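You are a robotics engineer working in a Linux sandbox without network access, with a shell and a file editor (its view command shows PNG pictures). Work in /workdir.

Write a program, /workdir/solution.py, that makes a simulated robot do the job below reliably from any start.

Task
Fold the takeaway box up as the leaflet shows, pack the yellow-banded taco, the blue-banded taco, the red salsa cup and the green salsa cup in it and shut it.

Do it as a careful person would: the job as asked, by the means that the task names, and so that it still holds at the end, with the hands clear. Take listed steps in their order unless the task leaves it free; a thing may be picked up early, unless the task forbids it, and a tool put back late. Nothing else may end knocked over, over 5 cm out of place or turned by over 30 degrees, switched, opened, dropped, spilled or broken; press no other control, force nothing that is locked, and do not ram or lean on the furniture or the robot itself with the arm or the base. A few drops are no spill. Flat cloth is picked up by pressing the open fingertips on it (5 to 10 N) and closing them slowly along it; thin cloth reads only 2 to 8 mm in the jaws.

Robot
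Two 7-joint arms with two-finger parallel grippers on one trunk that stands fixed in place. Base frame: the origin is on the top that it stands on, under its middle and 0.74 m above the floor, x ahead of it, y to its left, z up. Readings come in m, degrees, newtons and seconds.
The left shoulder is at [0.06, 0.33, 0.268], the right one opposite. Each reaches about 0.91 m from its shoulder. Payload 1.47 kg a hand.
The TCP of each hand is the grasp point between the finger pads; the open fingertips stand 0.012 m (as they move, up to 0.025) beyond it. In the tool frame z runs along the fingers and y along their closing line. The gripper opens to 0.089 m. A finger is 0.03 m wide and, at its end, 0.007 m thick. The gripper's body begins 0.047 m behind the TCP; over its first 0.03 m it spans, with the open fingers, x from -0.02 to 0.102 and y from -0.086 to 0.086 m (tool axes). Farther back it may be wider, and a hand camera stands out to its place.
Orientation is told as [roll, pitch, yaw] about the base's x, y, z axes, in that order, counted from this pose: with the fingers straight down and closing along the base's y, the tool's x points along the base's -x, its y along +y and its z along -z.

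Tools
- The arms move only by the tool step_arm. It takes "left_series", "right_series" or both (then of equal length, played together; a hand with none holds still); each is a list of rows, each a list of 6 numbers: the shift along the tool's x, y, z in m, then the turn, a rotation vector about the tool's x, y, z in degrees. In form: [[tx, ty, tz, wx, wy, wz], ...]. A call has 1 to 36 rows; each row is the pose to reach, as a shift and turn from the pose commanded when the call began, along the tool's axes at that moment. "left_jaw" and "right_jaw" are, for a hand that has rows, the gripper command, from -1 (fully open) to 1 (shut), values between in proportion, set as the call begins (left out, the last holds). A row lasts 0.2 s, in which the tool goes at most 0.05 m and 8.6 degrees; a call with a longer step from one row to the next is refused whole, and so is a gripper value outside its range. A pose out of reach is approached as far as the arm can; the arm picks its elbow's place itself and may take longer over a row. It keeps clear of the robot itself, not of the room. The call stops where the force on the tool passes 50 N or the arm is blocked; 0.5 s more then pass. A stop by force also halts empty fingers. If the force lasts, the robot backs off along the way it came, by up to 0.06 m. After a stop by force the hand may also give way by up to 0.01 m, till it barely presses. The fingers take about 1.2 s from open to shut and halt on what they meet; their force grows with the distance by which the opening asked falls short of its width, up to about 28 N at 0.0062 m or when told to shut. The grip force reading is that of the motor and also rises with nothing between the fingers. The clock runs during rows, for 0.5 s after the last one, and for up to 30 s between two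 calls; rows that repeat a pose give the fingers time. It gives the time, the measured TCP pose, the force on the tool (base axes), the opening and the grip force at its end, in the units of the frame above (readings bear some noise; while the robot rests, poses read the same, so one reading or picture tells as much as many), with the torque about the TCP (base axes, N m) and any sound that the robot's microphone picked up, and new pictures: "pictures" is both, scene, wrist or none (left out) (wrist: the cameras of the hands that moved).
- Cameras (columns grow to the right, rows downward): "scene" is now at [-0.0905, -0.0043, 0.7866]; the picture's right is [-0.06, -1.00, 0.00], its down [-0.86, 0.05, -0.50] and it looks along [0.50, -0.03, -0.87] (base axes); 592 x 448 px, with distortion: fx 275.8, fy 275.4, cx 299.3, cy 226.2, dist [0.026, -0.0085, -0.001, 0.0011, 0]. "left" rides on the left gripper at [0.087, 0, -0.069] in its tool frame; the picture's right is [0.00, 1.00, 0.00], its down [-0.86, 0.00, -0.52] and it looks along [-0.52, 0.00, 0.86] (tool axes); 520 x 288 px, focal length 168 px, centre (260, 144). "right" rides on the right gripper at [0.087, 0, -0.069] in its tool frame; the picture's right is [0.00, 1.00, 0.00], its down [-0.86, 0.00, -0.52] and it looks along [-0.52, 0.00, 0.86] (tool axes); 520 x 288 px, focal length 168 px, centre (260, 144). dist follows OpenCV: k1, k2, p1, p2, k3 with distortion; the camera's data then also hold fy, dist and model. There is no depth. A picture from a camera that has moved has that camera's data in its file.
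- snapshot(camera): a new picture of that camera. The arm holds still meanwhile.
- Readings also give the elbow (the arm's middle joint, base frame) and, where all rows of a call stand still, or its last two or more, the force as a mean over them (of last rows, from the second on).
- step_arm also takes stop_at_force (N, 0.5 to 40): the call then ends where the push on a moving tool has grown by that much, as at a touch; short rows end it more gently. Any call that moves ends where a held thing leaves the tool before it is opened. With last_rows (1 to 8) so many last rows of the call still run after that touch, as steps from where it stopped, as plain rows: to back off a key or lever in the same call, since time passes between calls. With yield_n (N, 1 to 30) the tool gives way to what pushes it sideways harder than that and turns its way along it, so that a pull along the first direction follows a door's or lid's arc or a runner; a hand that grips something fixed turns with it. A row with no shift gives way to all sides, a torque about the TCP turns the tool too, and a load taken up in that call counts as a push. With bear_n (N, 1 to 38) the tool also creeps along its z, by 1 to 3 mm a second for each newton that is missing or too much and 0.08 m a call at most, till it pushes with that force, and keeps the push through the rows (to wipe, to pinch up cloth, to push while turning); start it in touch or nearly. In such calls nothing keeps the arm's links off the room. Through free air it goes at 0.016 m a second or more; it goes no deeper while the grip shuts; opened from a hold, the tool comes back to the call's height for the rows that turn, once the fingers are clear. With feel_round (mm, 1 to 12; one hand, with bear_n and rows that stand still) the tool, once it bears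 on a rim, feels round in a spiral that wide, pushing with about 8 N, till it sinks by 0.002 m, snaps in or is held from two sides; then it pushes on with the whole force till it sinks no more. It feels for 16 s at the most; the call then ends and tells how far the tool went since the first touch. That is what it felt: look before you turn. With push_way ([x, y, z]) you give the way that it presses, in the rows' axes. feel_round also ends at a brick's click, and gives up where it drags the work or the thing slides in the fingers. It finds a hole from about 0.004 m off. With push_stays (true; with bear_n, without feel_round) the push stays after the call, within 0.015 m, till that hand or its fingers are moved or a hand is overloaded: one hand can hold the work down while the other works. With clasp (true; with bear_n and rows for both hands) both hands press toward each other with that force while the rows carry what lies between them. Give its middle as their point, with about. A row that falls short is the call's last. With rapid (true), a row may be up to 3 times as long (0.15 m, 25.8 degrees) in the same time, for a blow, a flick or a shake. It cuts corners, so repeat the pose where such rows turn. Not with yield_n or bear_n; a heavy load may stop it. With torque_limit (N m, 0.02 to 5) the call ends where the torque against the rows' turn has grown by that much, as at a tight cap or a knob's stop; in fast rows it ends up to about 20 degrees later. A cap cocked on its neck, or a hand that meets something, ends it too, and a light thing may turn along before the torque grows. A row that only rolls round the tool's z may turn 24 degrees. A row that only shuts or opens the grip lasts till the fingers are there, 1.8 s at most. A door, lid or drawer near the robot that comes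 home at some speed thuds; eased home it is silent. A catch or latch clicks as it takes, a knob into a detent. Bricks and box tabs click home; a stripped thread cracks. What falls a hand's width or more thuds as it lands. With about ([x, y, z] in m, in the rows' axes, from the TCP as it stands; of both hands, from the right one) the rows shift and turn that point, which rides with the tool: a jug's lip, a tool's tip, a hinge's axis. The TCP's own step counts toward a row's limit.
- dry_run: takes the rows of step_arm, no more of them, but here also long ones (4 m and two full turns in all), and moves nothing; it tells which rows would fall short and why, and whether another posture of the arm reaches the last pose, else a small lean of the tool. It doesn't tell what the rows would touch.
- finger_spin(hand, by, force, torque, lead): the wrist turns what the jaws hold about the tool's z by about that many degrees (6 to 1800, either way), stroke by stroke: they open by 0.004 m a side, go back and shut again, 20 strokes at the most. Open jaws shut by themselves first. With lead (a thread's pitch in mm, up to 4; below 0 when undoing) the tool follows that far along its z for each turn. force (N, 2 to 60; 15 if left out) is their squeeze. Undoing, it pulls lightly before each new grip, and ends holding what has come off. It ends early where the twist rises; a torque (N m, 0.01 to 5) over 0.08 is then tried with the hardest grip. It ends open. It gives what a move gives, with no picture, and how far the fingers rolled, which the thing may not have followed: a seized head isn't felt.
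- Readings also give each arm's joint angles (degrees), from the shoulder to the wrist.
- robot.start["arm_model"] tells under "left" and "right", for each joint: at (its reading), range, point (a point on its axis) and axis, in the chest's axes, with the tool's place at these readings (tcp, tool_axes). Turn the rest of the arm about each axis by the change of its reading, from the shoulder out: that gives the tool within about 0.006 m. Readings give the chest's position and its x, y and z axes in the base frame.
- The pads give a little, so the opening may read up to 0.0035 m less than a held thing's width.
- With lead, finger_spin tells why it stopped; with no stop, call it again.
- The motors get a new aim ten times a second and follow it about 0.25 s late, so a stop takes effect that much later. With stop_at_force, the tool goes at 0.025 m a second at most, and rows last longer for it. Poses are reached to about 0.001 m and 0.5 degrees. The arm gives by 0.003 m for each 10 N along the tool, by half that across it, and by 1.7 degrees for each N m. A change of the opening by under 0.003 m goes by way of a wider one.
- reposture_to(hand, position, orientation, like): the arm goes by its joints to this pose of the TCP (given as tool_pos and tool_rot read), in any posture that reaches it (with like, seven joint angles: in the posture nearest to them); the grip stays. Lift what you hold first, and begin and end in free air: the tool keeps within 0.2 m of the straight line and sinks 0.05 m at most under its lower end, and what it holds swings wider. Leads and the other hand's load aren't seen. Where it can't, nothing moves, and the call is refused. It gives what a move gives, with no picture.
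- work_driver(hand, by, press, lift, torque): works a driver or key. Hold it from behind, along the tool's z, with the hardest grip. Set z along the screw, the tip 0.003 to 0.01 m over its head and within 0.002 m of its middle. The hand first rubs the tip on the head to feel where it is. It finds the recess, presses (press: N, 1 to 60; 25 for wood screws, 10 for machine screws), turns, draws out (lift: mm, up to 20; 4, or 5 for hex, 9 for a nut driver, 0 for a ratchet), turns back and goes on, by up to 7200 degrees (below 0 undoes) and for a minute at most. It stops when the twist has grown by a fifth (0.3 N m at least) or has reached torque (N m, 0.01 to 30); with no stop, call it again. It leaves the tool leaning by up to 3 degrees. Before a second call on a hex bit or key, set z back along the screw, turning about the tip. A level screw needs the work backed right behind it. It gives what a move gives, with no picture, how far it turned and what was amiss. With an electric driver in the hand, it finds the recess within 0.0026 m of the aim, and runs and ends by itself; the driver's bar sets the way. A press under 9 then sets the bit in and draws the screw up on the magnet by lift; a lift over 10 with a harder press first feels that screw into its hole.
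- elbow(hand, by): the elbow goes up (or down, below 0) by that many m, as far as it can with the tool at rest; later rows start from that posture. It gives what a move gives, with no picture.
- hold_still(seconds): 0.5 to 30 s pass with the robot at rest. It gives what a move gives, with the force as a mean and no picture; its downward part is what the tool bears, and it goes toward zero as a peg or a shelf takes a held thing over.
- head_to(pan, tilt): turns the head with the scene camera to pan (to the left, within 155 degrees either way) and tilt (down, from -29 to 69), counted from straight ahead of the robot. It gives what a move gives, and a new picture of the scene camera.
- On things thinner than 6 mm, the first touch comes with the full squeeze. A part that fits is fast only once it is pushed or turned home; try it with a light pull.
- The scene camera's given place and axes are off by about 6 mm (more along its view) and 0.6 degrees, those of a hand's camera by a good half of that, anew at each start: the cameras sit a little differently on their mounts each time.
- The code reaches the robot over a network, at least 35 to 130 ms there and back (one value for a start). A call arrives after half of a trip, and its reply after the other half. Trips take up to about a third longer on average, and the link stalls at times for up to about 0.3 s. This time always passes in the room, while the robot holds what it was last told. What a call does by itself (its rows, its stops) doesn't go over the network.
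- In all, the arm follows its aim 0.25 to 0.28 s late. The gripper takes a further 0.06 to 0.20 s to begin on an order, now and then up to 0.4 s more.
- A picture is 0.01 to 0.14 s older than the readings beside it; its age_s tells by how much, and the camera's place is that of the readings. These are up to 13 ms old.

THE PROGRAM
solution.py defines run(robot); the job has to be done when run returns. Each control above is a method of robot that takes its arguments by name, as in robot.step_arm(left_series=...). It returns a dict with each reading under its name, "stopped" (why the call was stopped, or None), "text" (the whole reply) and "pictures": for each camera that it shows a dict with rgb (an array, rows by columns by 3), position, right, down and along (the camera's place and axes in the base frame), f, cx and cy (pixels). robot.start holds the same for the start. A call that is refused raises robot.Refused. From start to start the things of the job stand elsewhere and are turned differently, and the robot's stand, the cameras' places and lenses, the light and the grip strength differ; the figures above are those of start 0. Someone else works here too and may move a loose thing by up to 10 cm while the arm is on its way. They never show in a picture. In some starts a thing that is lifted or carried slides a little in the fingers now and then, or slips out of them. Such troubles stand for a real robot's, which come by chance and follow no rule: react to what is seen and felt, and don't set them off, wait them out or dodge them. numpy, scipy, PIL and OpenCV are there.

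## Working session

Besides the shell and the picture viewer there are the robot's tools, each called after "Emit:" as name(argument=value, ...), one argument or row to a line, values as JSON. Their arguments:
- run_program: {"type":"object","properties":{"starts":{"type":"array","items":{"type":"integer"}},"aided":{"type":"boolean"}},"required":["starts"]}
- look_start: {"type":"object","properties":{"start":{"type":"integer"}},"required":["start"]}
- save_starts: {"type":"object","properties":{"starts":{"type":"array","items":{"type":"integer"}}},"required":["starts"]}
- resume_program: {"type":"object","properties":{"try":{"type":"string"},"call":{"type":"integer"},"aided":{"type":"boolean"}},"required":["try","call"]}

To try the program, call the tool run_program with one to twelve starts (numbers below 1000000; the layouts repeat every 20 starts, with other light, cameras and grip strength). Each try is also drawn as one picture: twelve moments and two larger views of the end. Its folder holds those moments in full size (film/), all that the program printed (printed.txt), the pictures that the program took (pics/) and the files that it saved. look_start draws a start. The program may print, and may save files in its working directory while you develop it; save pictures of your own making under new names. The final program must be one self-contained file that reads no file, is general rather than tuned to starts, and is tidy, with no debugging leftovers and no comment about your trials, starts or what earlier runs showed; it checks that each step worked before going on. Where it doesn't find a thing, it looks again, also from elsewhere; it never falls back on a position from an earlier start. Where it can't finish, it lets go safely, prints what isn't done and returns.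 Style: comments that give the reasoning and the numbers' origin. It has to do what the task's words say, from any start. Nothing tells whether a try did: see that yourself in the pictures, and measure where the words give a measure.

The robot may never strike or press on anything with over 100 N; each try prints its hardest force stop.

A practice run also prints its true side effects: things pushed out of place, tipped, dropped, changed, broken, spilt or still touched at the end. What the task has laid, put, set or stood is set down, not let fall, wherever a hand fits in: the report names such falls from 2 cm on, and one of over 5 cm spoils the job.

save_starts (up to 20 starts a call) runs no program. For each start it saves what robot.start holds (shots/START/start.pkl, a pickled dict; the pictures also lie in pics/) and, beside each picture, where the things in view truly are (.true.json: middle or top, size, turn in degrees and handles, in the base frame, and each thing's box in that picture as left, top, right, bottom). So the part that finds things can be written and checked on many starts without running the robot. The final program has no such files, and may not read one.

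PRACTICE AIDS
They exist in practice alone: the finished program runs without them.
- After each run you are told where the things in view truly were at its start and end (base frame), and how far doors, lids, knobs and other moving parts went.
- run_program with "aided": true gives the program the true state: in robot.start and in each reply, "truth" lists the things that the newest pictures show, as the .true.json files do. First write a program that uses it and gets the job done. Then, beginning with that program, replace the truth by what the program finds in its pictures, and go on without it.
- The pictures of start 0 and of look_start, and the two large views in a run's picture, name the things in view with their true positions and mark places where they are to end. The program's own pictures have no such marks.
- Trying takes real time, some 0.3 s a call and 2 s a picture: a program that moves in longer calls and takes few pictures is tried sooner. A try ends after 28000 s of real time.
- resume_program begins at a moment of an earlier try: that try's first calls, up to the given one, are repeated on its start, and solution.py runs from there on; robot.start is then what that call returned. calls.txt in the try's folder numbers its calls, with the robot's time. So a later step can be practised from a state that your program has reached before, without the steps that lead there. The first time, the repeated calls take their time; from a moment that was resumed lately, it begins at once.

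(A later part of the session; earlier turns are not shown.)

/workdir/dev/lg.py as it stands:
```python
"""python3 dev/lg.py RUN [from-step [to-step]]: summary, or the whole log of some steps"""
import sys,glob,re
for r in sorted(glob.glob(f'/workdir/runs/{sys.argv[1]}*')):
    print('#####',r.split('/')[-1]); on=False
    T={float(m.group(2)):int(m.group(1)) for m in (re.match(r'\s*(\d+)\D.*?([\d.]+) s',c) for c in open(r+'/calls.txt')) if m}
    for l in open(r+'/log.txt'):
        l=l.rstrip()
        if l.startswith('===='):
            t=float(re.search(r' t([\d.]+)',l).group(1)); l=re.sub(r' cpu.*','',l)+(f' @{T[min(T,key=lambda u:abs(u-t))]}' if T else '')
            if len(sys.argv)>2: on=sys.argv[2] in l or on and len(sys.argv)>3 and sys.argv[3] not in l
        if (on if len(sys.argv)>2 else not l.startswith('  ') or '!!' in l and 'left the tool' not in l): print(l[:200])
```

```bash
cd /workdir; cat src/70_food.py src/80_lid.py src/90_main.py; cat dev/hook.py dev/build.py dev/data.py
```

```text
# ---------------------------------------------------------------------------- packing the food
#
# A grasp is (toward, tilt, roll): the heading on which the hand has its camera, the wrist's lean
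# that way, and its lean to the left of that. The food goes into the box with the same grasp and
# the camera to the front; a tilt of 12 degrees or more keeps the hand off the upright lid.


def food_width(name):
    return TACO_SIZE[1] if name in TACOS else CUP_WIDTH


def grasp_pose(hand, name, foot, toward, tilt, roll):
    """The pose that holds a food which stands at foot: a taco by its middle, a cup by its rim.

    For a taco the lowest corner of the 30 mm wide fingers stays 3.5 mm above the table.
    """
    low = 0.0035 + 0.015 * heading(tilt)[1] + 0.02 * heading(abs(roll))[1]
    tip_z, held_z = (low, TACO_SIZE[2] / 2) if name in TACOS else (0.016, 0.028)
    lean = tilt * heading(toward) + roll * heading(toward + 90)
    tip = foot + np.r_[(tip_z - held_z) * np.tan(np.radians(lean)), tip_z]
    easiest = hand.bearing(foot) + 180 * hand.side
    return tip_pose(tip, easiest + wrapped(toward + 180 - easiest), lean, food_width(name))


def foot_of(job, place):
    return np.r_[place[:2], 2 * HALF_THICK * inside(job.card, place)]


def go_over(hand, name):
    """Go over a food with the most upright grasp that has room and is within reach."""
    job, opening = hand.job, food_width(name) + 0.024
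    place = job.food[name]
    if name in TACOS:
        ways = itertools.product((place[2], place[2] + 180), (12, 20, 28), (0, -8, 8, -15, 15))
    else:
        ways = itertools.product(range(0, 360, 15), (12, 20, 28), (0,))
    grasps = np.array(list(ways), float)
    poses = np.array([grasp_pose(hand, name, foot_of(job, place), *grasp) for grasp in grasps])
    room = Room(hand, opening, skip=name)
    gaps = np.minimum(room.gaps(poses, table=False), room.gaps(raised(poses, 0.09)))
    costs = (grasps[:, 1] + 3 * np.abs(grasps[:, 2]) + 2000 * np.maximum(0.03 - gaps, 0)
             + 0.05 * np.abs(poses[:, 3] - 180 * hand.side))
    for best in np.argsort(costs)[:8]:
        path = route(Room(hand, opening), hand.aim, raised(poses[best], 0.09))
        if hand.reaches(path + [poses[best]]):
            hand.go(path, opening, rest=2)
            return grasps[best]
    raise Upset(f'the {name} is out of reach')


def close_in(hand, name):
    """Bring the open fingers round a food. Returns the grasp.

    It is looked at from 90 mm up and again with the fingertips just above it; if it is not
    where it was, the approach begins anew.
    """
    job = hand.job
    for _ in range(3):
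        toward, tilt, roll = go_over(hand, name)
        for height in (0.035, 0.0):
            was, place = job.food.pop(name), job.sight(hand, name)
            if place is None:
                raise Upset(f'the {name} is gone')
            job.food[name] = place
            twist = wrapped(place[2] - toward, 180) if name in TACOS else 0
            if np.linalg.norm((place - was)[:2]) > 0.015 or abs(twist) > 15:
                break
            toward += twist
            pose = grasp_pose(hand, name, foot_of(job, place), toward, tilt, roll)
            if not height:
                miss = hand.miss(hand.aim)
                hand.go(raised(pose + miss, 0.035))
                hand.feel_to(pose + miss, 6)
                return toward, tilt, roll
            hand.go(raised(pose, height), pace=0.02, rest=2)
    raise Upset(f'the {name} does not stay in one place')


def squeeze(hand, name):
    """Grip just hard enough, and try the hold with a small lift.

    The grip grows by about 3.5 N for each mm of opening asked too little. A taco gets 7 N,
    since its shell is brittle, and a cup 13 N. The fingers cannot make small changes in place,
    so they open before each new try.
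    """
    pose, width = hand.aim, food_width(name)
    wanted, ask = (7, width - 0.0012) if name in TACOS else (13, width - 0.004)
    for _ in range(5):
        hand.jaws(ask)
        if hand.width < width - 0.003 and hand.grip < 3:
            break
        if hand.grip > wanted - 2:
            hand.laden = True
            hand.go(raised(pose, 0.012), pace=0.006, rest=3)
            if hand.grip > wanted - 3:
                return
            hand.go(pose, pace=0.006, rest=1)
            hand.laden = False
        ask -= min((wanted - hand.grip) / 3500, 0.0015)
        hand.jaws(width + 0.009, 2)
    raise Upset(f'the {name} is not between the fingers')


def set_down(hand, name, pose):
    """Lower a food till it stands, and let go of it. A touch much too early is something else."""
    hand.feel_to(raised(pose + hand.miss(hand.aim), 0.016), 5, rest=0)
    hand.go(raised(hand.aim, -0.016), touch=4, rest=1)
    hand.laden = False
    hand.jaws(food_width(name) + 0.007, 3)
    hand.go(raised(hand.aim, 0.09), pace=0.03)
    hand.take_aim()


def pack(job, name):
    """Fetch a food, put it on its spot in the box and see that it is there."""
    if not job.packed:
        # All of the floor has to be on the table, as far as the robot's own body allows.
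        bring_to(job, min(job.card['x'], max(job.edge - 0.065, 0.315)))
    if name not in job.food:
        look_for(job, name)
    if name in job.packed:
        return
    hand = job.left if job.food[name][1] > job.card['y'] else job.right
    stand_aside(hand.other)
    grasp = close_in(hand, name)
    pose, place = hand.aim, job.food[name]
    balls = np.array(food_balls(name, place))
    load = np.c_[(balls[:, :3] - pose[:3]) @ tool_axes(pose), balls[:, 3]]
    squeeze(hand, name)
    del job.food[name]
    try:
        hand.go(raised(pose, 0.03), pace=0.015)
        for _ in range(3):
            foot = job.card.to_base([*SPOTS[name], 2 * HALF_THICK])
            goal = grasp_pose(hand, name, foot, job.card['turn'], *grasp[1:])
            hand.travel(raised(goal, 0.08), load=load, pace=0.03, rest=2)
            if not box_moved(hand):
                break
        if hand.grip < 2:
            raise Upset(f'the {name} has slipped out')
        set_down(hand, name, goal)
    except Upset:
        if hand.laden and hand.grip > 2:
            hand.travel(raised(pose, 0.04), load=load, pace=0.03, rest=2)
            set_down(hand, name, pose)
        raise
    hand.jaws(OPEN)
    job.note_place(name, job.sight(hand, name))
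    review(hand)


def push_tacos(job):
    """Slide both tacos 35 mm toward the right wall, which makes room for the cups.

    They end 8 mm from that wall, so that the lid's wing still fits in.
    """
    hand, name = job.right, TACOS[1]

    def at(y, z):
        return job.pose([SPOTS[name][0], y, z], -180, 12)

    stand_aside(hand.other)
    hand.travel(at(0.053, 0.10), 0, rest=2)
    confirm(hand)
    hand.feel_to(at(0.053, 0.012), 6)
    hand.go(at(0.0135, 0.012), pace=0.008, rest=1)
    hand.go([at(0.02, 0.012), at(0.02, 0.11)], pace=0.03)
    hand.jaws(OPEN)
    place = job.sight(hand, name)
    if place is not None:
        job.packed[name] = job.card.to_box(np.r_[place[:2], 0])[:2]
    review(hand)
# ---------------------------------------------------------------------------- shutting the lid


def flap_pose(hand, angle=0, away=0.0):
    """Fingers 16 mm from the crease of the lid's flap, with the flap bent by this angle.

    They lie in its plane and come in aslant from their own side, which keeps the wrist in range.
    """
    job, s = hand.job, hand.side
    rotation, shift = job.card.but({'lid': 0, 'tuck': angle}).frames()['tuck']
    cos, sin = heading(35)
    along, across = np.array([cos, -s * sin, 0]), np.array([sin, s * cos, 0])
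    axes = rotation @ np.c_[across, np.cross(along, across), along]
    tip = rotation @ [-0.2615, 0.015 * s, 0] + shift
    return pose_of(tip - axes[:, 2] * (finger_length(0) + away), axes, 270 * s + job.card['turn'])


def take_flap(hand):
    hand.travel(flap_pose(hand, away=0.07), AJAR, rest=2)
    confirm(hand)
    pinch(hand, flap_pose(hand))


def leave_flap(hand, angle=0):
    hand.jaws(AJAR, 3)
    hand.go(flap_pose(hand, angle, 0.07))


def fold_wing(job, hand):
    """Hold the lid by its flap and sweep a wing round to 168 degrees; it springs back to 95."""
    s = hand.side

    def at(angle, along=0.038):
        rotation, shift = job.card.but({'lid': 0}).frames()['lid']
        out, inward = on_panel(angle, along) - [0, HALF_THICK]
        point = job.card.to_box(rotation @ [-0.2025, (0.0865 + out) * s, inward] + shift)
        # The finger's corner does the pushing: first its front face, past 90 degrees its back.
        point += [np.interp(angle, [75, 105], [-0.008, 0.008]), 0.015 * s, 0]
        return job.pose(point, 270 * s, np.interp(angle, [0, 60, 120, 160], [-3, 0, 24, 32]),
                        s * np.interp(angle, [0, 90, 160], [8, 16, 10]))

    take_flap(hand.other)
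    hand.travel(raised(at(-30, 0.045), 0.07), 0)
    hand.go([at(-30, 0.04)] + [at(a, np.interp(a, [0, 40], [0.033, 0.038]))
                               for a in np.linspace(-12, 168, 23)], rest=2)
    job.wait(10)
    hand.go([at(a) for a in np.linspace(168, 70, 8)] + [at(62, 0.06), raised(at(62, 0.07), 0.03)])
    job.expect({f'{hand.name} wing': 95})
    leave_flap(hand.other)
    review(hand)


def crease_flap(job):
    """Bend the lid's flap to 102 degrees; it springs back to about 52."""
    hand = job.left
    stand_aside(hand.other)
    take_flap(hand)
    hand.go([raised(flap_pose(hand, a), -0.003) for a in np.linspace(0, 102, 15)], rest=2)
    job.wait(6)
    hand.go([flap_pose(hand, a) for a in np.linspace(102, 55, 7)], rest=1)
    leave_flap(hand, 55)
    job.expect({'tuck': 52})
    review(hand)


def shut(job):
    """Bring the lid down by its flap, and steer the flap in behind the front wall.

    The hand is half open. Its front finger draws the flap down and in; its back finger comes
    to lie on the lid and presses it home. The other hand is a stop behind the box. slope is
    the lid's angle to the table, bend the flap's angle to the lid.
    """
    hand, stop, opening = job.left, job.right, 0.062
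    first_slope, first_bend = 180 - job.card['back'] - job.card['lid'], job.card['tuck']
    lean_back = 180 - job.card['back']
    miss = np.zeros(6)

    def on_flap(slope, bend, along=0.035):
        """X and Z of a point on the flap's outside. The back wall comes upright as it is pulled."""
        wall = heading(np.interp(slope, [82, 92], [89, lean_back]))
        return ([-WALL_X, HALF_THICK] + 0.0585 * wall + 0.123 * heading(slope)
                + along * heading(slope - bend) + HALF_THICK * heading(slope - bend + 90))

    def finger(point, lean, lean_y=0):
        return job.pose([point[0], 0.012, point[1]], 270, lean, lean_y, opening,
                        (0, opening / 2, 0))

    def at(slope, bend):
        lean = np.interp(slope, [18, 22, 27, 32, 38, 45, 55, 70, 95],
                         [16, 12, 8, 4.5, 2, 0, 0, -6, -10])
        return finger(on_flap(slope, bend, np.interp(slope, [55, 80], [0.035, 0.03])), lean,
                      np.interp(slope, [25, 50], [3, 8]))

    def steer(path, **options):
        """The flap has some 8 mm of play, so the arm's miss is made up after each move."""
        hand.go([pose + miss for pose in path], rest=2, **options)
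        miss[:2] += hand.miss(path[-1])[:2]

    def behind(x, z, y=0.012):
        return job.pose([x, -y, z], 0, -13, -8, 0.05, FAR_SIDE)

    stand_aside(stop)
    hand.travel(raised(at(first_slope, first_bend - 5), 0.04), opening, rest=2)
    confirm(hand)
    steer([at(first_slope, first_bend - 5), at(first_slope - 5, first_bend + 3)], pace=0.01)
    # The flap's crease gives a little as the lid's does.
    for slope, more in ((80, 8), (70, 12), (62, 16), (55, 22)):
        steer([at(slope, first_bend + more)], pace=0.01)
    job.expect({'back': 91, 'lid': 34, 'tuck': 75})
    stop.travel(behind(-0.08, 0.035, 0.02), 0.05)
    stop.go(behind(-0.066, 0.028), rest=1)
    stop.go(stop.aim + stop.miss(stop.aim) * [1, 1, 0, 0, 0, 0], rest=1)
    # The pull on the flap slides the box back against the stop.
    job.card = job.card.but({'x': job.card['x'] - 0.0025})
    # Bent to 115 degrees, the flap has its edge 10 mm inside the front wall as it comes down.
    for path in ([at(50, 86), at(45, 97)], [at(38, 108)], [at(32, 114)]):
        steer(path, pace=0.012)
    for slope, bend in ((27, 116), (22, 115), (18, 111)):
        steer([at(slope, bend)], pace=0.006)
    x, z = on_flap(18, 106)
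    steer([finger((x + 0.001, z + 0.002), 9), finger((x + 0.006, z + 0.002), 3)], spin=2.5)
    steer([finger((x + 0.014, z + 0.001), 0), finger((x + 0.02, 0.061), 0)], pace=0.003)
    steer([finger((x + 0.02, 0.056), 0)], pace=0.002)
    job.wait(15)
    hand.go([finger((x + 0.02, z + 0.02), 0), finger((x + 0.03, z + 0.08), 10, 10)], pace=0.01)
    stop.go([behind(-0.08, 0.035), behind(-0.08, 0.09, 0.03)])
    job.expect({'lid': 90, 'tuck': 90})
    review(hand)
# ---------------------------------------------------------------------------- the job

EAR_IN = 65  # from this angle on, the rising side wall pushes an ear the rest of the way


def steps(job):
    """The work in its order: what each step is, how to tell that it is done, and how to do it."""
    def bent(angle, *folds):
        return lambda: min(job.card[fold] for fold in folds) > angle

    yield 'find the blank', lambda: job.edge is not None, partial(survey, job)
    yield 'raise the front wall', bent(72, 'front'), partial(fold_front, job)
    yield 'crease the back wall', bent(14, 'back'), partial(crease_back, job)
    for hand in (job.right, job.left):
        yield (f'crease the {hand.name} rim', bent(35, f'{hand.name} rim'),
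               partial(crease_rim, job, hand))
    yield 'raise the back wall', bent(76, 'back'), partial(fold_back, job)
    for hand in (job.left, job.right):
        yield (f'fold the {hand.name} ears in',
               bent(EAR_IN, f'{hand.name} front ear', f'{hand.name} back ear'),
               partial(fold_ears, job, hand))
    for hand in (job.right, job.left):
        yield (f'lock the {hand.name} side', lambda side=hand.name: side in job.locked,
               partial(fold_side, job, hand))
    for name in TACOS + CUPS:
        if name == CUPS[0]:
            yield ('make room for the cups', lambda: job.packed[TACOS[1]][1] < -0.008,
                   partial(push_tacos, job))
        yield f'pack the {name}', lambda name=name: name in job.packed, partial(pack, job, name)
    for hand in (job.left, job.right):
        yield (f'fold the {hand.name} wing in', bent(87, f'{hand.name} wing'),
               partial(fold_wing, job, hand))
    yield 'crease the flap', bent(40, 'tuck'), partial(crease_flap, job)
    yield 'shut the lid', lambda: job.card['back'] + job.card['lid'] > 174, partial(shut, job)


def back_out(job):
    """Let go and draw back along the fingers. The hand that holds the box down goes last."""
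    for hand in sorted(job.hands.values(), key=lambda hand: hand.force[2]):
        if hand.laden and hand.grip > 2:
            hand.go(hand.pose * [1, 1, 0, 1, 1, 1], touch=4)
        hand.laden = False
        if hand.width > 0.0012 and hand.grip > 2:
            hand.jaws(min(hand.width + 0.02, OPEN))
        pose = hand.pose
        if Room(hand, hand.width).gaps(pose[None])[0] < 0.02:
            hand.go([pose, pose - np.r_[0.07 * tool_axes(pose)[:, 2], 0, 0, 0]], pace=0.015)


def see_to(job, what, done, step):
    """Do a step till it is seen to be done; after an upset, draw back and look first."""
    upset = False
    for tries_left in range(4, -1, -1):
        try:
            if upset:
                back_out(job)
                job.worked = list(FOLDS)
                if job.edge is not None:
                    review(job.left)
                upset = False
            if done():
                return
            if tries_left:
                step()
        except (Upset, job.robot.Refused) as reason:
            print(f'While trying to {what}: {reason}.')
            upset = True
    raise GiveUp(f'four tries to {what} have failed')


def run(robot):
    job = Job(robot)
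    to_do = list(steps(job))
    try:
        while to_do:
            see_to(job, *to_do[0])
            del to_do[0]
        print('The box is folded, packed and shut.')
    except GiveUp as reason:
        with contextlib.suppress(Upset, robot.Refused):
            back_out(job)
        print(f'Stopped, as {reason}. Not done: {"; ".join(what for what, _, _ in to_do)}.')


# ======================================================================= development hooks
import pickle, sys, time, glob, copy, builtins
STOP_AFTER = None
_log = open('log.txt', 'w'); _looks = open('looks.pkl', 'wb'); _states = open('state.pkl', 'wb')
def log(*a):
    builtins.print(*[str(np.round(x, 4).tolist()).replace(' ', '') if isinstance(x, np.ndarray) else (round(x, 4) if isinstance(x, float) else x) for x in a], file=_log, flush=True)
def print(*a):
    builtins.print(*a); log('PRINT', *a)
TN = {'front wall': 'front', 'back wall': 'back', 'lid': 'lid', 'tuck flap': 'tuck'}
for _t, _h in (('right', 'left'), ('left', 'right')):
    TN.update({f'{_t} {k}': f'{_h} {v}' for k, v in {'front ear': 'front ear', 'back ear': 'back ear', 'outer wall': 'outer', 'wall top': 'rim', 'inner wall': 'inner', 'lid wing': 'wing'}.items()})
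def short(k): return ''.join(w[0] for w in k.split()).upper() if ' ' in k else k
def true_card(T):
    c = {}
    if 'takeaway box' in T:
        t = T['takeaway box']; c['x'], c['y'] = t['centre'][:2]; c['turn'] = t['yaw'] - 90
    pv = [np.array(T[n]['pivot']) for n in ('right outer wall', 'left outer wall') if n in T]
    if len(pv) == 2:
        d = pv[0] - pv[1]; c['turn'] = math.degrees(math.atan2(-d[0], d[1]))
        if 'x' not in c: c['x'], c['y'] = (pv[0] + pv[1])[:2] / 2
    for n, t in T.items():
        if n in TN: c[TN[n]] = t['now']
    return c
class Spy:
    def __init__(s, robot):
        s.r = robot; s.start = robot.start; s.Refused = robot.Refused; s.T = {}; s.n = 0
    def __getattr__(s, name):
        f = getattr(s.r, name)
        def call(**kw):
            r = f(**kw); s.n += 1
            if name not in ('snapshot', 'dry_run'): s.T = {}
            for t in r.get('truth') or []: s.T[t['name'].replace('takeaway box ', '')] = t
            extra = [l for l in r.get('text', '').split('\n') if l and not l.startswith(('t:', 'left_', 'right_', 'chest', 'head', 'left joints', 'right joints', 'stops so far'))]
            if name in ('step_arm', 'reposture_to', 'hold_still') and extra or name == 'dry_run' and 'fall short' in r['text']: log('   !!', name, str(extra)[:230])
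            return r
        return call
def where():
    f = sys._getframe(2); pre = ''
    while f.f_code.co_name in ('go', '_go', 'travel', 'feel_to', 'jaws', 'steer', '<lambda>', 'look', '_look', 'sight', 'confirm'):
        pre = pre or {'travel': 'T', 'feel_to': 'F', 'jaws': 'J'}.get(f.f_code.co_name, ''); f = f.f_back
    return f'{f.f_code.co_name}:{f.f_lineno - f.f_code.co_firstlineno}{pre}'
def state(h):
    p = h.pose; tip = h.job.card.to_box(p[:3] + tool_axes(p)[:, 2] * finger_length(h.width))
    return f"{h.name[0].upper()}{np.round(tip * 1000).astype(int).tolist()} e{np.round(h.job.card.axes.T @ (p - h.aim)[:3] * 1000).astype(int).tolist()} F{np.round(h.force).astype(int).tolist()} w{h.width * 1000:.1f} g{h.grip:.0f}".replace(', ', ',')
def patch():
    global review, see_to, box_moved, route, survey
    go0, look0, review0, see0, moved0, route0, sight0, survey0 = Hand.go, Job.look, review, see_to, box_moved, route, Job.sight, survey
    def _go(s, *a, **kw):
        w = where()
        try: return go0(s, *a, **kw)
        finally:
            log(f'  {w} t{s.job.reply["t"]:.0f}', state(s), state(s.other) if np.linalg.norm(s.other.force) > 3 else '')
            if any(k in w for k in globals().get('WATCH', ())):
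                s.job.look(); log('      joints', *[np.round(q.reading('joint angles')).astype(int) for q in s.job.hands.values()]); c = true_card(s.job.robot.T); log('      truth', {short(k): round(v) for k, v in c.items() if k in FOLDS and abs(v) > 1}, trace(s.job))
    def _look(s, *c):
        v = look0(s, *c)
        pickle.dump(dict(kind=where(), t=s.reply['t'], card=dict(s.card), edge=s.edge, food=dict(s.food), packed=dict(s.packed), tabs=dict(s.tabs), worked=list(s.worked), truth=list(s.robot.T.values()), cams={k: (c.error.copy(), c.cast.copy()) for k, c in s.cameras.items()},
                         pics={n: {k: x for k, x in w.picture.items() if k != 'rgb'} for n, w in zip(c or s.cameras, v)}), _looks); _looks.flush()
        return v
    def compare(job, tag):
        c = true_card(job.robot.T); k = job.card
        e = [round(float(k[q] - c[q]) * f, 1) for q, f in (('x', 1000), ('y', 1000), ('turn', 1)) if q in c]
        log(tag, f't{job.reply["t"]} at[{k["x"]:.3f},{k["y"]:.3f},{k["turn"]:.0f}] err{e} fit{getattr(job, "agreed", 0):.2f}'.replace(', ', ','), *[f'{short(q)}={k[q]:.0f}' + (f'/{c[q]:.0f}' if q in c and abs(c[q] - k[q]) > 3.5 else '') for q in FOLDS if abs(k[q]) > 5 or abs(c.get(q, 0)) > 5])
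    def food(job):
        o = []
        for n in TACOS + CUPS:
            t = job.robot.T.get(n); p = job.food.get(n)
            if n in job.packed and t: o.append(f'{n[:3]}IN{np.round(job.card.to_box(np.array(t["centre"])) * 1000).astype(int).tolist()}y{wrapped(t["yaw"] - job.card["turn"], 180):.0f}t{t["tilt"]}')
            elif t and p is not None: o.append(f'{n[:3]}{np.round((p[:2] - t["centre"][:2]) * 1000).astype(int).tolist()}' + (f'y{wrapped(p[2] - t["yaw"], 180):.0f}' if n in TACOS else '') + (f't{t["tilt"]}' if t['tilt'] else ''))
            elif n not in job.packed: o.append(f'{n[:3]}{"?" if p is None else "+"}')
        return ' '.join(o).replace(', ', ',')
    refit0 = Job.refit
    def _refit(s, views):
        c, a = refit0(s, views); s.agreed = a; return c, a
    def _review(h):
        review0(h); compare(h.job, 'REVIEW')
        log('  joints', *[np.round(q.reading('joint angles')).astype(int) for q in h.job.hands.values()])
        if len(h.job.locked) == 2: log('FOOD', food(h.job))
    def _survey(job):
        survey0(job); compare(job, 'SURVEY'); log('FOOD', food(job), 'edge', job.edge)
    def _moved(h):
        r = moved0(h)
        if r: compare(h.job, 'MOVED')
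        return r
    def _sight(s, h, n):
        p = sight0(s, h, n); t = s.robot.T.get(n)
        log('SIGHT', n[:3], None if p is None else (np.round(p, 3) if not t else np.round(np.r_[(p[:2] - t['centre'][:2]) * 1000, wrapped(p[2] - t['yaw'], 180) * (n in TACOS)])))
        return p
    def _route(room, a, b, **kw):
        p = route0(room, a, b, **kw); P = [a] + p
        g = min(room.gaps(np.linspace(u, v, 6)).min() for u, v in zip(P, P[1:]))
        if g < min(.008, room.gaps(np.array([a, b])).min() - .003): log('TIGHT', round(g, 3), room.gaps(np.array([a, b])))
        return p
    def _see(job, what, done, step):
        if getattr(job, 'skip_to', what) != what: return
        job.__dict__.pop('skip_to', None)
        pickle.dump(dict(what=what, t=job.reply['t'], pos=job.left.pose[:3], card=dict(job.card), keep={k: copy.deepcopy(getattr(job, k)) for k in ('tabs', 'edge', 'food', 'packed')}, cams={k: (c.error, c.cast) for k, c in job.cameras.items()}, aims={k: h.aim for k, h in job.hands.items()}), _states); _states.flush()
        log('====', what, f't{job.reply["t"]} cpu{time.process_time():.0f} real{time.time() - T0:.0f}')
        see0(job, what, done, step)
        if what == STOP_AFTER: raise SystemExit
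    Hand.go, Job.look, review, see_to, box_moved, route, Job.sight, Job.refit, survey = _go, _look, _review, _see, _moved, _route, _sight, _refit, _survey
    init0 = Job.__init__
    def _init(s, robot):
        init0(s, robot)
        if robot.start['t'] > 1:
            best = None
            for f in sorted(glob.glob('/workdir/runs/*/state.pkl')):
                with open(f, 'rb') as fh, contextlib.suppress(EOFError):
                    while True:
                        l = pickle.load(fh); d = abs(l['t'] - robot.start['t']) + 100 * np.linalg.norm(l['pos'] - s.left.pose[:3])
                        if best is None or d < best[0] - 1e-6: best = (d, l, f)
            d, l, f = best; log('RESTORE', f, d, l['what']); s.skip_to = l['what']; s.card = s.seen_card = Card(l['card']); s.__dict__.update(l['keep'])
            for k, (e, c) in l['cams'].items(): s.cameras[k].error, s.cameras[k].cast = e, c
            for k, h in s.hands.items(): h.aim = l['aims'][k]
            review(s.left)
    Job.__init__ = _init
def trace(job):
    T = job.robot.T; o = []; F = lambda p: np.round(job.card.to_box(np.array(p)) * 1000).astype(int).tolist()
    if 'takeaway box' in T: o.append(f"box{F(T['takeaway box']['centre'])}")
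    if 'tuck flap' in T and T['tuck flap']['now'] > 10:
        t = T['tuck flap']; p = np.array(t['pivot']); d = unit(np.array(t['handles'][0]) - p); o.append(f"crease{F(p)[::2]} edge{F(p + d * .0515)[::2]}")
    return ' '.join(o)
patch(); run0 = run; T0 = time.time()
def run(robot):
    with contextlib.suppress(SystemExit): run0(Spy(robot))
    log('END', f'cpu{time.process_time():.0f} real{time.time() - T0:.0f}')
"""python3 dev/build.py [final | NAME=VALUE ...]"""
import glob,sys
src='\n\n\n'.join(open(f).read().strip('\n') for f in sorted(glob.glob('/workdir/src/*.py')))+'\n'
for i,l in enumerate(src.split('\n')):
    if len(l)>100: print('long line',i+1,l[:60])
open('/workdir/dev/final.py','w').write(src)
if sys.argv[1:]!=['final']: src+=open('/workdir/dev/hook.py').read()+'\n'.join(sys.argv[1:])+'\n'
compile(src,'solution.py','exec'); open('/workdir/solution.py','w').write(src); print(len(src.split('\n')),'lines')
import pickle,glob,json,os,numpy as np,cv2
def stream(f):
    out=[]
    with open(f,'rb') as fh:
        while True:
            try: out.append(pickle.load(fh))
            except EOFError: return out
def looks(run,pics=True):
    """looks of a run with their pictures"""
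    d=run if '/' in run else f'/workdir/runs/{run}'
    L=stream(d+'/looks.pkl')
    if not pics: return L
    J=[(f,json.load(open(f))) for f in sorted(glob.glob(d+'/pics/*.json')) if 'true' not in f]
    out=[]; used=set()
    for l in L:
        ok=True
        for c,p in l['pics'].items():
            m=[f for f,j in J if c in os.path.basename(f) and f not in used and np.abs(np.array(j['position'])-p['position']).max()<6e-5 and abs(j.get('age_s',0)-p.get('age_s',0))<1e-3]
            if not m: ok=False; break
            used.add(m[0]); p['file']=m[0].replace('.json','.png')
        if ok: out.append(l)
    return out
def rgb(p):
    return dict(p,rgb=cv2.imread(p['file'])[:,:,::-1].copy())
def sheet(ims,out,cols,scale=1):
    ims=[cv2.resize(i,None,fx=scale,fy=scale,interpolation=cv2.INTER_AREA if scale<1 else cv2.INTER_CUBIC) for i in ims]
    h=max(i.shape[0] for i in ims); w=max(i.shape[1] for i in ims); S=np.zeros((h*((len(ims)+cols-1)//cols),w*cols,3),np.uint8)
    for k,i in enumerate(ims): S[k//cols*h:k//cols*h+i.shape[0],k%cols*w:k%cols*w+i.shape[1]]=i if i.ndim==3 else i[...,None]
    cv2.imwrite(out,S[:,:,::-1])
```

```bash
cd /workdir; ls runs | tail -30; for r in 073_start19 073_start8 073_start0; do echo "## $r"; python3 dev/lg.py $r 'shut the lid' | cut -c1-170 | head -42; done
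```

```text
067_start6
067_start8
068_start17
069_start17
070_start8
071_start6
072_start17
072_start6
073_start0
073_start10
073_start11
073_start12
073_start14
073_start19
073_start2
073_start5
073_start6
073_start7
073_start8
073_start9
074_start9
075_start9
076_start7
076_start9
077_start17
077_start7
077_start9
078_start0
078_start3
079_start19
## 073_start19
##### 073_start19
==== shut the lid t1095.7 @536
  stand_by:3T t1099 R[56,-233,180] e[-2,-3,0] F[0,0,0] w88.8 g0
  shut:37T t1103 L[-84,12,242] e[0,0,2] F[0,0,0] w62.3 g0
  shut:39 t1106 L[-66,11,195] e[0,-1,-1] F[0,0,1] w62.3 g0
  shut:42 t1107 L[-44,12,190] e[1,0,1] F[-1,0,1] w62.3 g0
  shut:42 t1109 L[-20,12,179] e[1,-1,1] F[-1,-1,2] w62.3 g1
  shut:42 t1110 L[-3,12,167] e[0,0,1] F[-1,0,0] w62.3 g1
  shut:42 t1112 L[9,12,153] e[-1,0,1] F[-1,0,1] w62.3 g0
  shut:44T t1121 R[-95,-19,31] e[0,1,0] F[0,1,0] w49.4 g0
  shut:45 t1122 R[-80,-12,24] e[0,0,0] F[0,0,0] w49.4 g0
  shut:46 t1123 R[-80,-12,25] e[1,1,0] F[1,0,0] w49.4 g0
  shut:51 t1125 L[18,12,122] e[2,-1,2] F[-2,0,8] w62.3 g1
  shut:51 t1127 L[22,12,119] e[8,0,14] F[1,11,27] w63.2 g3
  shut:51 t1128 L[24,12,116] e[12,-1,22] F[5,13,42] w63.3 g2
   !! step_arm ['stopped in row 4 (left hand): the force on the tool passed its limit at 51 N (the readings are from after the stop); the commanded pose is now the measur
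  shut:53 t1129 L[21,13,113] e[0,0,0] F[1,15,49] w62.8 g2
PRINT While trying to shut the lid: the left hand was stopped: stopped in row 4 (left hand): the force on the tool passed its limit at 51 N (the readings are from after t
  back_out:10 t1131 R[-94,-20,92] e[-1,1,0] F[0,-1,0] w49.4 g0 L[21,13,113] e[0,0,0] F[0,1,7] w63.3 g3
  back_out:7J t1134 L[22,13,120] e[0,0,1] F[1,0,1] w83.6 g0
  back_out:10 t1136 L[31,17,186] e[-3,0,-3] F[0,0,1] w83.6 g0
  stand_by:3T t1138 L[60,148,176] e[-1,-1,-2] F[0,0,0] w83.6 g0
  stand_by:6J t1141 L[62,150,180] e[0,0,0] F[0,0,0] w88.2 g0
  stand_by:3T t1150 R[56,-147,170] e[0,0,0] F[0,0,0] w49.4 g0
  stand_by:6J t1153 R[59,-150,180] e[0,0,0] F[0,0,0] w88.8 g0
REVIEW t1152.9 at[0.377,-0.025,1] err[1.6,-0.8,0.1] fit0.99 front=89 back=90 lid=16 tuck=55 LO=90 LR=89 LI=91 LFE=90 LBE=90 LW=94 RO=90 RR=89/82 RI=91/97 RFE=90 RBE=90 RW
FOOD yelIN[-10,-59,17]y-1t0 bluIN[-6,-20,17]y-1t0 redIN[-37,41,18]y31t0 greIN[16,41,18]y74t0
  stand_by:3T t1156 R[54,-229,180] e[-1,2,0] F[0,0,0] w88.8 g0
  shut:37T t1160 L[-32,10,227] e[0,-2,-1] F[0,0,0] w61.1 g0
  shut:39 t1163 L[-18,11,179] e[1,-1,0] F[0,0,1] w61.1 g0
  shut:42 t1165 L[-45,13,186] e[0,1,-1] F[0,0,0] w61.1 g0
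  shut:42 t1166 L[-19,11,175] e[1,0,0] F[0,0,1] w61.1 g0
  shut:42 t1168 L[-4,11,163] e[-1,-1,-1] F[0,0,1] w61.1 g0
  shut:42 t1169 L[11,14,150] e[0,1,1] F[0,0,2] w61.1 g1
  shut:44T t1178 R[-94,-20,32] e[1,0,0] F[-1,1,1] w49.6 g0
  shut:45 t1179 R[-81,-12,26] e[0,0,1] F[-2,0,-1] w50.1 g0
  shut:46 t1180 R[-81,-12,26] e[0,-1,1] F[0,0,0] w49.5 g0
  shut:51 t1182 L[17,11,121] e[2,0,1] F[3,1,3] w62.5 g2
  shut:51 t1183 L[17,12,106] e[2,-1,1] F[4,0,3] w62.5 g2
  shut:51 t1184 L[16,12,96] e[2,-1,2] F[4,0,3] w62.5 g3 R[-79,-12,26] e[-1,-1,1] F[-3,0,1] w50.0 g0
  shut:53 t1186 L[17,11,88] e[1,-2,2] F[2,1,4] w62.8 g3
  shut:53 t1187 L[20,12,81] e[0,-2,3] F[1,-2,4] w63.1 g3
## 073_start8
##### 073_start8
==== shut the lid t1030.8 @489
  stand_by:3T t1033 R[64,-229,181] e[0,0,1] F[0,-1,0] w88.9 g0
  shut:37T t1038 L[-94,10,238] e[-1,-2,-2] F[0,-1,0] w61.7 g0
  shut:39 t1041 L[-77,11,195] e[-1,-1,-1] F[0,0,0] w61.7 g0
  shut:42 t1043 L[-44,12,188] e[0,0,-1] F[0,0,1] w62.2 g0
  shut:42 t1044 L[-20,11,176] e[0,-1,-1] F[-1,0,2] w62.2 g0
  shut:42 t1046 L[-3,12,164] e[0,-1,-1] F[0,0,2] w62.2 g0
  shut:42 t1047 L[10,13,151] e[-1,0,0] F[-1,1,2] w62.8 g3
  shut:44T t1056 R[-94,-21,32] e[0,-1,0] F[1,0,0] w49.9 g0
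  shut:45 t1057 R[-81,-13,26] e[0,-1,2] F[-1,0,0] w49.9 g0
  shut:46 t1058 R[-81,-12,25] e[0,-1,0] F[-1,0,0] w49.9 g0
  shut:51 t1060 L[22,12,134] e[6,0,12] F[3,3,24] w69.6 g27
  shut:51 t1061 L[17,13,118] e[3,0,11] F[0,3,26] w70.5 g24
   !! step_arm ['stopped in row 3 (left hand): the held thing left the tool; the commanded pose is now the measured one']
  shut:51 t1064 R[-78,-11,25] e[0,0,0] F[0,0,1] w49.9 g0
  shut:51 t1065 L[15,12,95] e[2,0,2] F[1,0,5] w63.5 g3
  shut:51 t1065 L[15,12,95] e[2,0,2] F[1,0,5] w63.5 g3
  shut:53 t1067 L[17,12,86] e[1,0,1] F[2,2,7] w64.3 g5
  shut:53 t1068 L[20,12,79] e[1,-1,1] F[2,0,5] w63.6 g3
  shut:53 t1069 L[22,12,73] e[-2,-1,1] F[0,-1,4] w64.1 g4
  shut:55 t1072 L[31,12,71] e[-2,-1,3] F[-3,3,13] w66.5 g15
  shut:56 t1074 L[44,10,66] e[-3,-3,4] F[-5,1,14] w66.5 g16
   !! step_arm ['stopped in row 5 (left hand): the held thing left the tool; the commanded pose is now the measured one']
  shut:57 t1076 R[-78,-11,25] e[0,0,0] F[0,-1,0] w49.9 g0
  shut:57 t1077 L[48,13,59] e[0,-2,3] F[-1,-2,5] w62.4 g2
  shut:57 t1077 L[48,13,59] e[0,-2,3] F[-1,-2,5] w62.4 g2
  shut:59 t1095 L[56,11,150] e[0,-1,2] F[1,0,0] w62.0 g0
  shut:60 t1097 R[-97,-29,85] e[-2,1,-2] F[0,0,-1] w49.9 g0
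  stand_by:3T t1099 L[57,147,172] e[2,-1,0] F[0,0,0] w62.0 g0
  stand_by:6J t1102 L[57,151,179] e[0,0,0] F[0,0,0] w88.5 g0
  stand_by:3T t1110 R[60,-147,170] e[0,-1,-1] F[0,0,0] w49.9 g0
  stand_by:6J t1113 R[63,-149,180] e[0,0,0] F[0,0,0] w88.9 g0
REVIEW t1113.0 at[0.345,-0.004,-1] err[0.6,0.9,0.1] fit0.98 front=90 back=92 lid=87/91 tuck=90 LO=90 LR=89 LI=91/87 LFE=90 LBE=90 LW=95 RO=90 RR=89 RI=91 RFE=90 RBE=90 RW
FOOD yelIN[-7,-61,17]y-1t0 bluIN[-5,-20,17]y-1t0 redIN[-31,43,18]y51t0 greIN[20,44,18]y63t0
PRINT The box is folded, packed and shut.
END cpu111 real1254
## 073_start0
##### 073_start0
==== shut the lid t1023.4 @487
  stand_by:3T t1026 R[59,-230,178] e[0,1,-2] F[0,0,0] w88.8 g0
  shut:37T t1030 L[-74,13,241] e[0,2,0] F[0,0,0] w62.0 g0
  shut:39 t1033 L[-55,12,196] e[1,0,-1] F[0,0,1] w62.0 g0
  shut:42 t1035 L[-48,12,192] e[0,0,0] F[0,-1,2] w62.0 g0
  shut:42 t1036 L[-20,11,181] e[0,0,0] F[-1,0,1] w62.0 g0
  shut:42 t1038 L[-3,13,170] e[0,1,0] F[0,0,2] w62.0 g1
  shut:42 t1040 L[12,11,155] e[1,1,0] F[0,0,2] w62.0 g1
  shut:44T t1048 R[-95,-19,31] e[-1,1,0] F[0,0,0] w49.6 g0
  shut:45 t1049 R[-81,-12,25] e[-1,0,0] F[-2,-1,0] w49.9 g1 L[12,11,155] e[0,1,0] F[1,0,3] w62.0 g0
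  shut:46 t1050 R[-81,-12,25] e[-1,0,0] F[-1,1,1] w49.5 g1
  shut:51 t1052 L[17,11,122] e[2,0,2] F[3,0,3] w62.5 g2
  shut:51 t1053 L[16,12,106] e[1,0,1] F[3,0,3] w62.8 g2
  shut:51 t1054 L[17,12,94] e[2,0,1] F[4,0,3] w62.8 g3
  shut:53 t1056 L[18,12,86] e[1,0,1] F[4,0,3] w62.8 g2
  shut:53 t1057 L[20,12,79] e[1,-1,1] F[1,-1,4] w63.6 g4
  shut:53 t1059 L[22,12,73] e[0,-1,1] F[0,-2,4] w64.1 g4
  shut:55 t1062 L[31,12,69] e[0,-1,2] F[-1,1,9] w64.4 g12
  shut:56 t1064 L[44,11,64] e[-2,-1,3] F[-4,1,8] w64.1 g9
   !! step_arm ['stopped in row 4 (left hand): the held thing left the tool; the commanded pose is now the measured one']
  shut:57 t1066 R[-78,-12,25] e[0,0,0] F[0,-1,0] w49.5 g0
  shut:57 t1067 L[47,13,59] e[-1,-1,3] F[-1,0,4] w62.3 g0
  shut:57 t1067 L[47,13,59] e[-1,-1,3] F[-1,0,4] w62.3 g0
  shut:59 t1085 L[56,12,151] e[0,-1,2] F[1,1,1] w61.5 g0
  shut:60 t1086 R[-96,-30,86] e[-2,0,-1] F[0,1,0] w49.5 g0
  stand_by:3T t1089 L[58,147,173] e[-1,-1,1] F[0,0,0] w61.5 g0
  stand_by:6J t1092 L[61,150,180] e[0,0,0] F[0,0,0] w88.8 g0
  stand_by:3T t1100 R[57,-148,169] e[0,0,-1] F[0,0,0] w49.5 g0
  stand_by:3T t1100 R[57,-148,169] e[0,0,-1] F[0,0,0] w49.5 g0
  stand_by:6J t1104 R[59,-151,180] e[0,0,0] F[0,0,0] w88.8 g0
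REVIEW t1103.6 at[0.334,0.004,-0] err[1.3,0.7,-0.2] fit0.97 front=89 back=92 lid=88 tuck=85/89 LO=90 LR=89 LI=91 LFE=90 LBE=90 LW=94 RO=90 RR=89/82 RI=91/98 RFE=90 RBE=90
FOOD yelIN[-4,-62,17]y-2t0 bluIN[-3,-21,17]y-2t0 redIN[-30,44,18]y49t0 greIN[23,42,18]y-81t0
PRINT The box is folded, packed and shut.
END cpu109 real1214
```

```bash
cd /workdir; cat runs/079*/log.txt | cut -c1-220 | head -70; cat dev/lg.py
```

```text
RESTORE /workdir/runs/073_start19/state.pkl 4.0679 shut the lid
REVIEW t1091.8 at[0.337,-0.018,0] err[0.9,-0.3,-0.0] fit0.94 front=88 back=85 tuck=51 LO=90 LR=89 LI=91 LFE=90 LBE=90 LW=98 RO=90 RR=89/85 RI=91 RFE=90 RBE=90 RW=96
  joints [23,-4,-4,128,21,67,54] [24,-7,-10,131,19,69,50]
FOOD yelIN[2,-60,17]y1t0 bluIN[1,-21,17]y1t0 redIN[-30,39,18]y30t0 greIN[25,42,18]y75t0
==== shut the lid t1091.8 cpu2 real953
  stand_by:3T t1095 R[57,-234,179] e[-2,-3,-1] F[-1,-1,0] w88.4 g0 
  shut:37T t1100 L[-84,14,246] e[2,3,5] F[0,0,0] w62.1 g0 
      joints [28,-32,30,140,15,57,139] [18,-10,-15,133,14,72,42]
      truth {'tuck': 52, 'lid': 1, 'LW': 96, 'RW': 96, 'RR': 85, 'RO': 90, 'RI': 94, 'back': 86, 'LR': 90, 'LI': 89, 'LO': 90, 'front': 91} box[-1, 0, 2] crease[-75, 184] edge[-36, 218]
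  shut:39 t1103 L[-66,12,197] e[1,1,1] F[-1,0,1] w62.1 g0 
      joints [25,-26,32,144,15,48,138] [18,-10,-15,133,14,72,42]
      truth {'tuck': 63, 'lid': 7, 'LW': 96, 'RW': 96, 'back': 86, 'LR': 90, 'RR': 85, 'LI': 89, 'LO': 90, 'RO': 90, 'front': 91} box[-1, 0, 2] crease[-63, 184] edge[-15, 204]
  shut:42 t1105 L[-44,12,192] e[2,1,2] F[0,0,1] w62.1 g0 
      joints [23,-22,31,142,14,47,136] [18,-10,-15,133,14,72,42]
      truth {'tuck': 66, 'lid': 10, 'LW': 96, 'RW': 96, 'LR': 90, 'back': 90, 'RR': 85, 'LI': 89, 'LO': 90, 'front': 91, 'RO': 90} box[-1, 0, 2] crease[-46, 183] edge[4, 196]
  shut:42 t1107 L[-20,11,181] e[2,0,3] F[-1,0,1] w62.1 g0 
      joints [21,-17,30,139,12,46,134] [18,-10,-15,133,14,72,42]
      truth {'tuck': 74, 'lid': 14, 'LW': 96, 'RW': 96, 'LR': 90, 'back': 91, 'RR': 85, 'LI': 89, 'front': 91, 'LO': 90, 'RO': 90} box[-1, 1, 2] crease[-32, 180] edge[20, 181]
  shut:42 t1109 L[-4,12,168] e[2,1,2] F[-1,0,0] w62.1 g0 
      joints [20,-12,29,137,12,46,131] [18,-10,-15,133,14,72,42]
      truth {'tuck': 58, 'lid': 6, 'LW': 96, 'RW': 96, 'LR': 90, 'back': 91, 'RR': 85, 'LI': 89, 'front': 91, 'LO': 90, 'RO': 90} box[16, 0, 2] crease[-31, 183] edge[16, 205]
  shut:42 t1111 L[10,11,154] e[1,0,2] F[-1,0,0] w62.1 g0 
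      joints [19,-6,28,134,12,46,129] [18,-10,-15,133,14,72,42]
      truth {'tuck': 58, 'lid': 6, 'LW': 96, 'RW': 96, 'LR': 90, 'back': 91, 'RR': 85, 'LI': 89, 'LO': 90, 'front': 91, 'RO': 90} box[31, -2, 2] crease[-16, 183] edge[30, 206]
  shut:44T t1120 R[-94,-20,30] e[0,0,-1] F[0,1,0] w49.7 g0 
      joints [19,-6,28,134,12,46,129] [59,-8,-4,165,-36,11,-91]
      truth {'tuck': 58, 'lid': 6, 'back': 91, 'LW': 96, 'RW': 96, 'LR': 90, 'RR': 85, 'RO': 90, 'LI': 89, 'LO': 90, 'front': 91} box[31, -2, 2] crease[-16, 183] edge[30, 206]
  shut:45 t1121 R[-80,-12,22] e[1,-1,-2] F[0,0,0] w49.7 g0 
      joints [19,-6,28,134,12,46,129] [57,-3,-4,162,-38,9,-90]
      truth {'tuck': 58, 'back': 91, 'lid': 6, 'LW': 96, 'RO': 90, 'LR': 90, 'LI': 89, 'LO': 90, 'front': 91} box[31, -2, 2] crease[-16, 183] edge[30, 206]
  shut:46 t1123 R[-80,-13,23] e[1,-1,-2] F[0,0,0] w49.7 g0 
      joints [19,-6,28,134,12,46,129] [57,-3,-4,162,-38,9,-90]
      truth {'tuck': 58, 'back': 91, 'lid': 6, 'LW': 96, 'RO': 90, 'LR': 90, 'LI': 89, 'LO': 90, 'front': 91} box[31, -2, 2] crease[-16, 183] edge[30, 206]
  shut:51 t1126 L[16,12,124] e[2,0,3] F[-2,1,6] w63.5 g5 
      joints [19,-2,28,135,10,42,130] [57,-3,-4,162,-38,9,-90]
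      truth {'lid': 4, 'tuck': 83, 'back': 91, 'LW': 96, 'LR': 90, 'LI': 89, 'LO': 90, 'front': 91, 'RO': 90, 'RI': 94} box[42, -3, 2] crease[-8, 183] edge[43, 185]
  shut:51 t1128 L[21,12,119] e[7,0,14] F[-1,8,24] w64.2 g6 
      joints [18,2,28,132,8,45,131] [57,-3,-4,162,-38,9,-90]
      truth {'lid': 8, 'tuck': 85, 'back': 91, 'LW': 96, 'LR': 90, 'LI': 89, 'LO': 90, 'front': 91, 'RI': 94, 'RO': 90} box[44, -4, 2] crease[0, 183] edge[51, 179]
  shut:51 t1129 L[24,12,116] e[12,0,23] F[3,13,40] w64.2 g5 
      joints [18,4,28,129,8,48,130] [57,-3,-4,162,-38,9,-90]
      truth {'lid': 10, 'tuck': 86, 'back': 91, 'LW': 96, 'LR': 90, 'LI': 89, 'LO': 90, 'front': 91, 'RI': 94, 'RO': 90} box[44, -4, 2] crease[6, 182] edge[57, 175]
   !! step_arm ['stopped in row 4 (left hand): the force on the tool passed its limit at 50 N (the readings are from after the stop); the commanded pose is now the measured one']
  shut:53 t1131 L[24,13,113] e[0,0,0] F[7,15,48] w63.0 g2 
      joints [17,7,27,125,8,53,129] [57,-3,-4,162,-38,9,-90]
      truth {'lid': 12, 'tuck': 86, 'back': 91, 'LW': 96, 'LR': 90, 'LI': 89, 'LO': 90, 'front': 91, 'RI': 94, 'RO': 90} box[43, -5, 2] crease[9, 181] edge[59, 173]
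PRINT While trying to shut the lid: the left hand was stopped: stopped in row 4 (left hand): the force on the tool passed its limit at 50 N (the readings are from after the stop); the commanded pose is now the measured o
  back_out:10 t1133 R[-94,-21,91] e[-1,1,1] F[0,-1,0] w49.7 g0 L[24,13,114] e[0,0,0] F[-1,1,5] w63.0 g2
  back_out:7J t1136 L[25,14,120] e[-1,0,1] F[0,0,1] w83.2 g0 
  back_out:10 t1138 L[34,18,187] e[-2,1,-2] F[0,0,0] w83.2 g0 
  stand_by:3T t1140 L[60,150,177] e[0,1,-1] F[0,0,0] w83.2 g0 
  stand_by:6J t1143 L[61,149,180] e[0,0,0] F[0,0,0] w88.7 g0 
  stand_by:3T t1152 R[56,-147,171] e[0,0,1] F[0,0,0] w49.7 g0 
  stand_by:6J t1155 R[59,-150,180] e[-1,0,1] F[0,0,0] w88.5 g0 
REVIEW t1155.2 at[0.378,-0.021,-2] err[1.6,-0.4,-0.2] fit0.98 front=103/91 back=90 lid=8 tuck=56 LO=90 LR=89 LI=91 LFE=90 LBE=90 LW=96 RO=90 RR=89/85 RI=91 RFE=90 RBE=90 RW=96
  joints [9,-6,10,130,22,68,53] [21,-8,-6,132,19,69,51]
FOOD yelIN[-2,-62,17]y-0t0 bluIN[-1,-22,17]y-0t0 redIN[-31,39,18]y30t0 greIN[23,42,18]y75t0
  stand_by:3T t1159 R[67,-226,180] e[-1,2,0] F[0,0,0] w88.5 g0 
  shut:37T t1163 L[-51,10,234] e[1,-1,-1] F[0,0,0] w62.1 g0 
      joints [8,-22,39,133,18,55,126] [15,-2,-12,125,16,73,41]
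      truth {'tuck': 58, 'lid': 6, 'LW': 95, 'RW': 96, 'RR': 85, 'LR': 90, 'RO': 90, 'RI': 94, 'back': 91, 'LI': 89, 'LO': 90, 'front': 91} box[-2, 0, 2] crease[-49, 183] edge[-2, 204]
  shut:39 t1167 L[-37,11,186] e[0,-1,0] F[0,0,1] w62.1 g0 
      joints [7,-16,42,136,16,46,126] [15,-2,-12,125,16,73,41]
      truth {'tuck': 67, 'lid': 11, 'LW': 95, 'RW': 96, 'LR': 90, 'back': 91, 'RR': 85, 'LI': 89, 'LO': 90, 'front': 91, 'RO': 90} box[-2, 0, 2] crease[-37, 181] edge[14, 189]
  shut:42 t1168 L[-44,12,188] e[0,-1,1] F[0,0,2] w62.1 g0 
      joints [7,-18,42,138,17,46,126] [15,-2,-12,125,16,73,41]
      truth {'tuck': 69, 'lid': 8, 'LW': 95, 'RW': 96, 'LR': 90, 'back': 91, 'RR': 85, 'LI': 89, 'LO': 90, 'front': 91, 'RO': 90} box[-2, 0, 2] crease[-43, 182] edge[8, 192]
  shut:42 t1170 L[-19,12,175] e[0,-1,0] F[-1,0,2] w62.1 g1 
      joints [4,-12,42,135,13,44,126] [15,-2,-12,125,16,73,41]
      truth {'tuck': 72, 'lid': 19, 'LW': 95, 'RW': 96, 'LR': 90, 'back': 91, 'RR': 85, 'LI': 89, 'front': 91, 'LO': 90, 'RO': 90} box[-2, 0, 2] crease[-21, 176] edge[31, 175]
"""python3 dev/lg.py RUN [from-step [to-step]]: summary, or the whole log of some steps"""
import sys,glob,re
for r in sorted(glob.glob(f'/workdir/runs/{sys.argv[1]}*')):
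    print('#####',r.split('/')[-1]); on=False
    T={float(m.group(2)):int(m.group(1)) for m in (re.match(r'\s*(\d+)\D.*?([\d.]+) s',c) for c in open(r+'/calls.txt')) if m}
    for l in open(r+'/log.txt'):
        l=l.rstrip()
        if l.startswith('===='):
            t=float(re.search(r' t([\d.]+)',l).group(1)); l=re.sub(r' cpu.*','',l)+(f' @{T[min(T,key=lambda u:abs(u-t))]}' if T else '')
            if len(sys.argv)>2: on=sys.argv[2] in l or on and len(sys.argv)>3 and sys.argv[3] not in l
        if (on if len(sys.argv)>2 else not l.startswith('  ') or '!!' in l and 'left the tool' not in l): print(l[:200])
```

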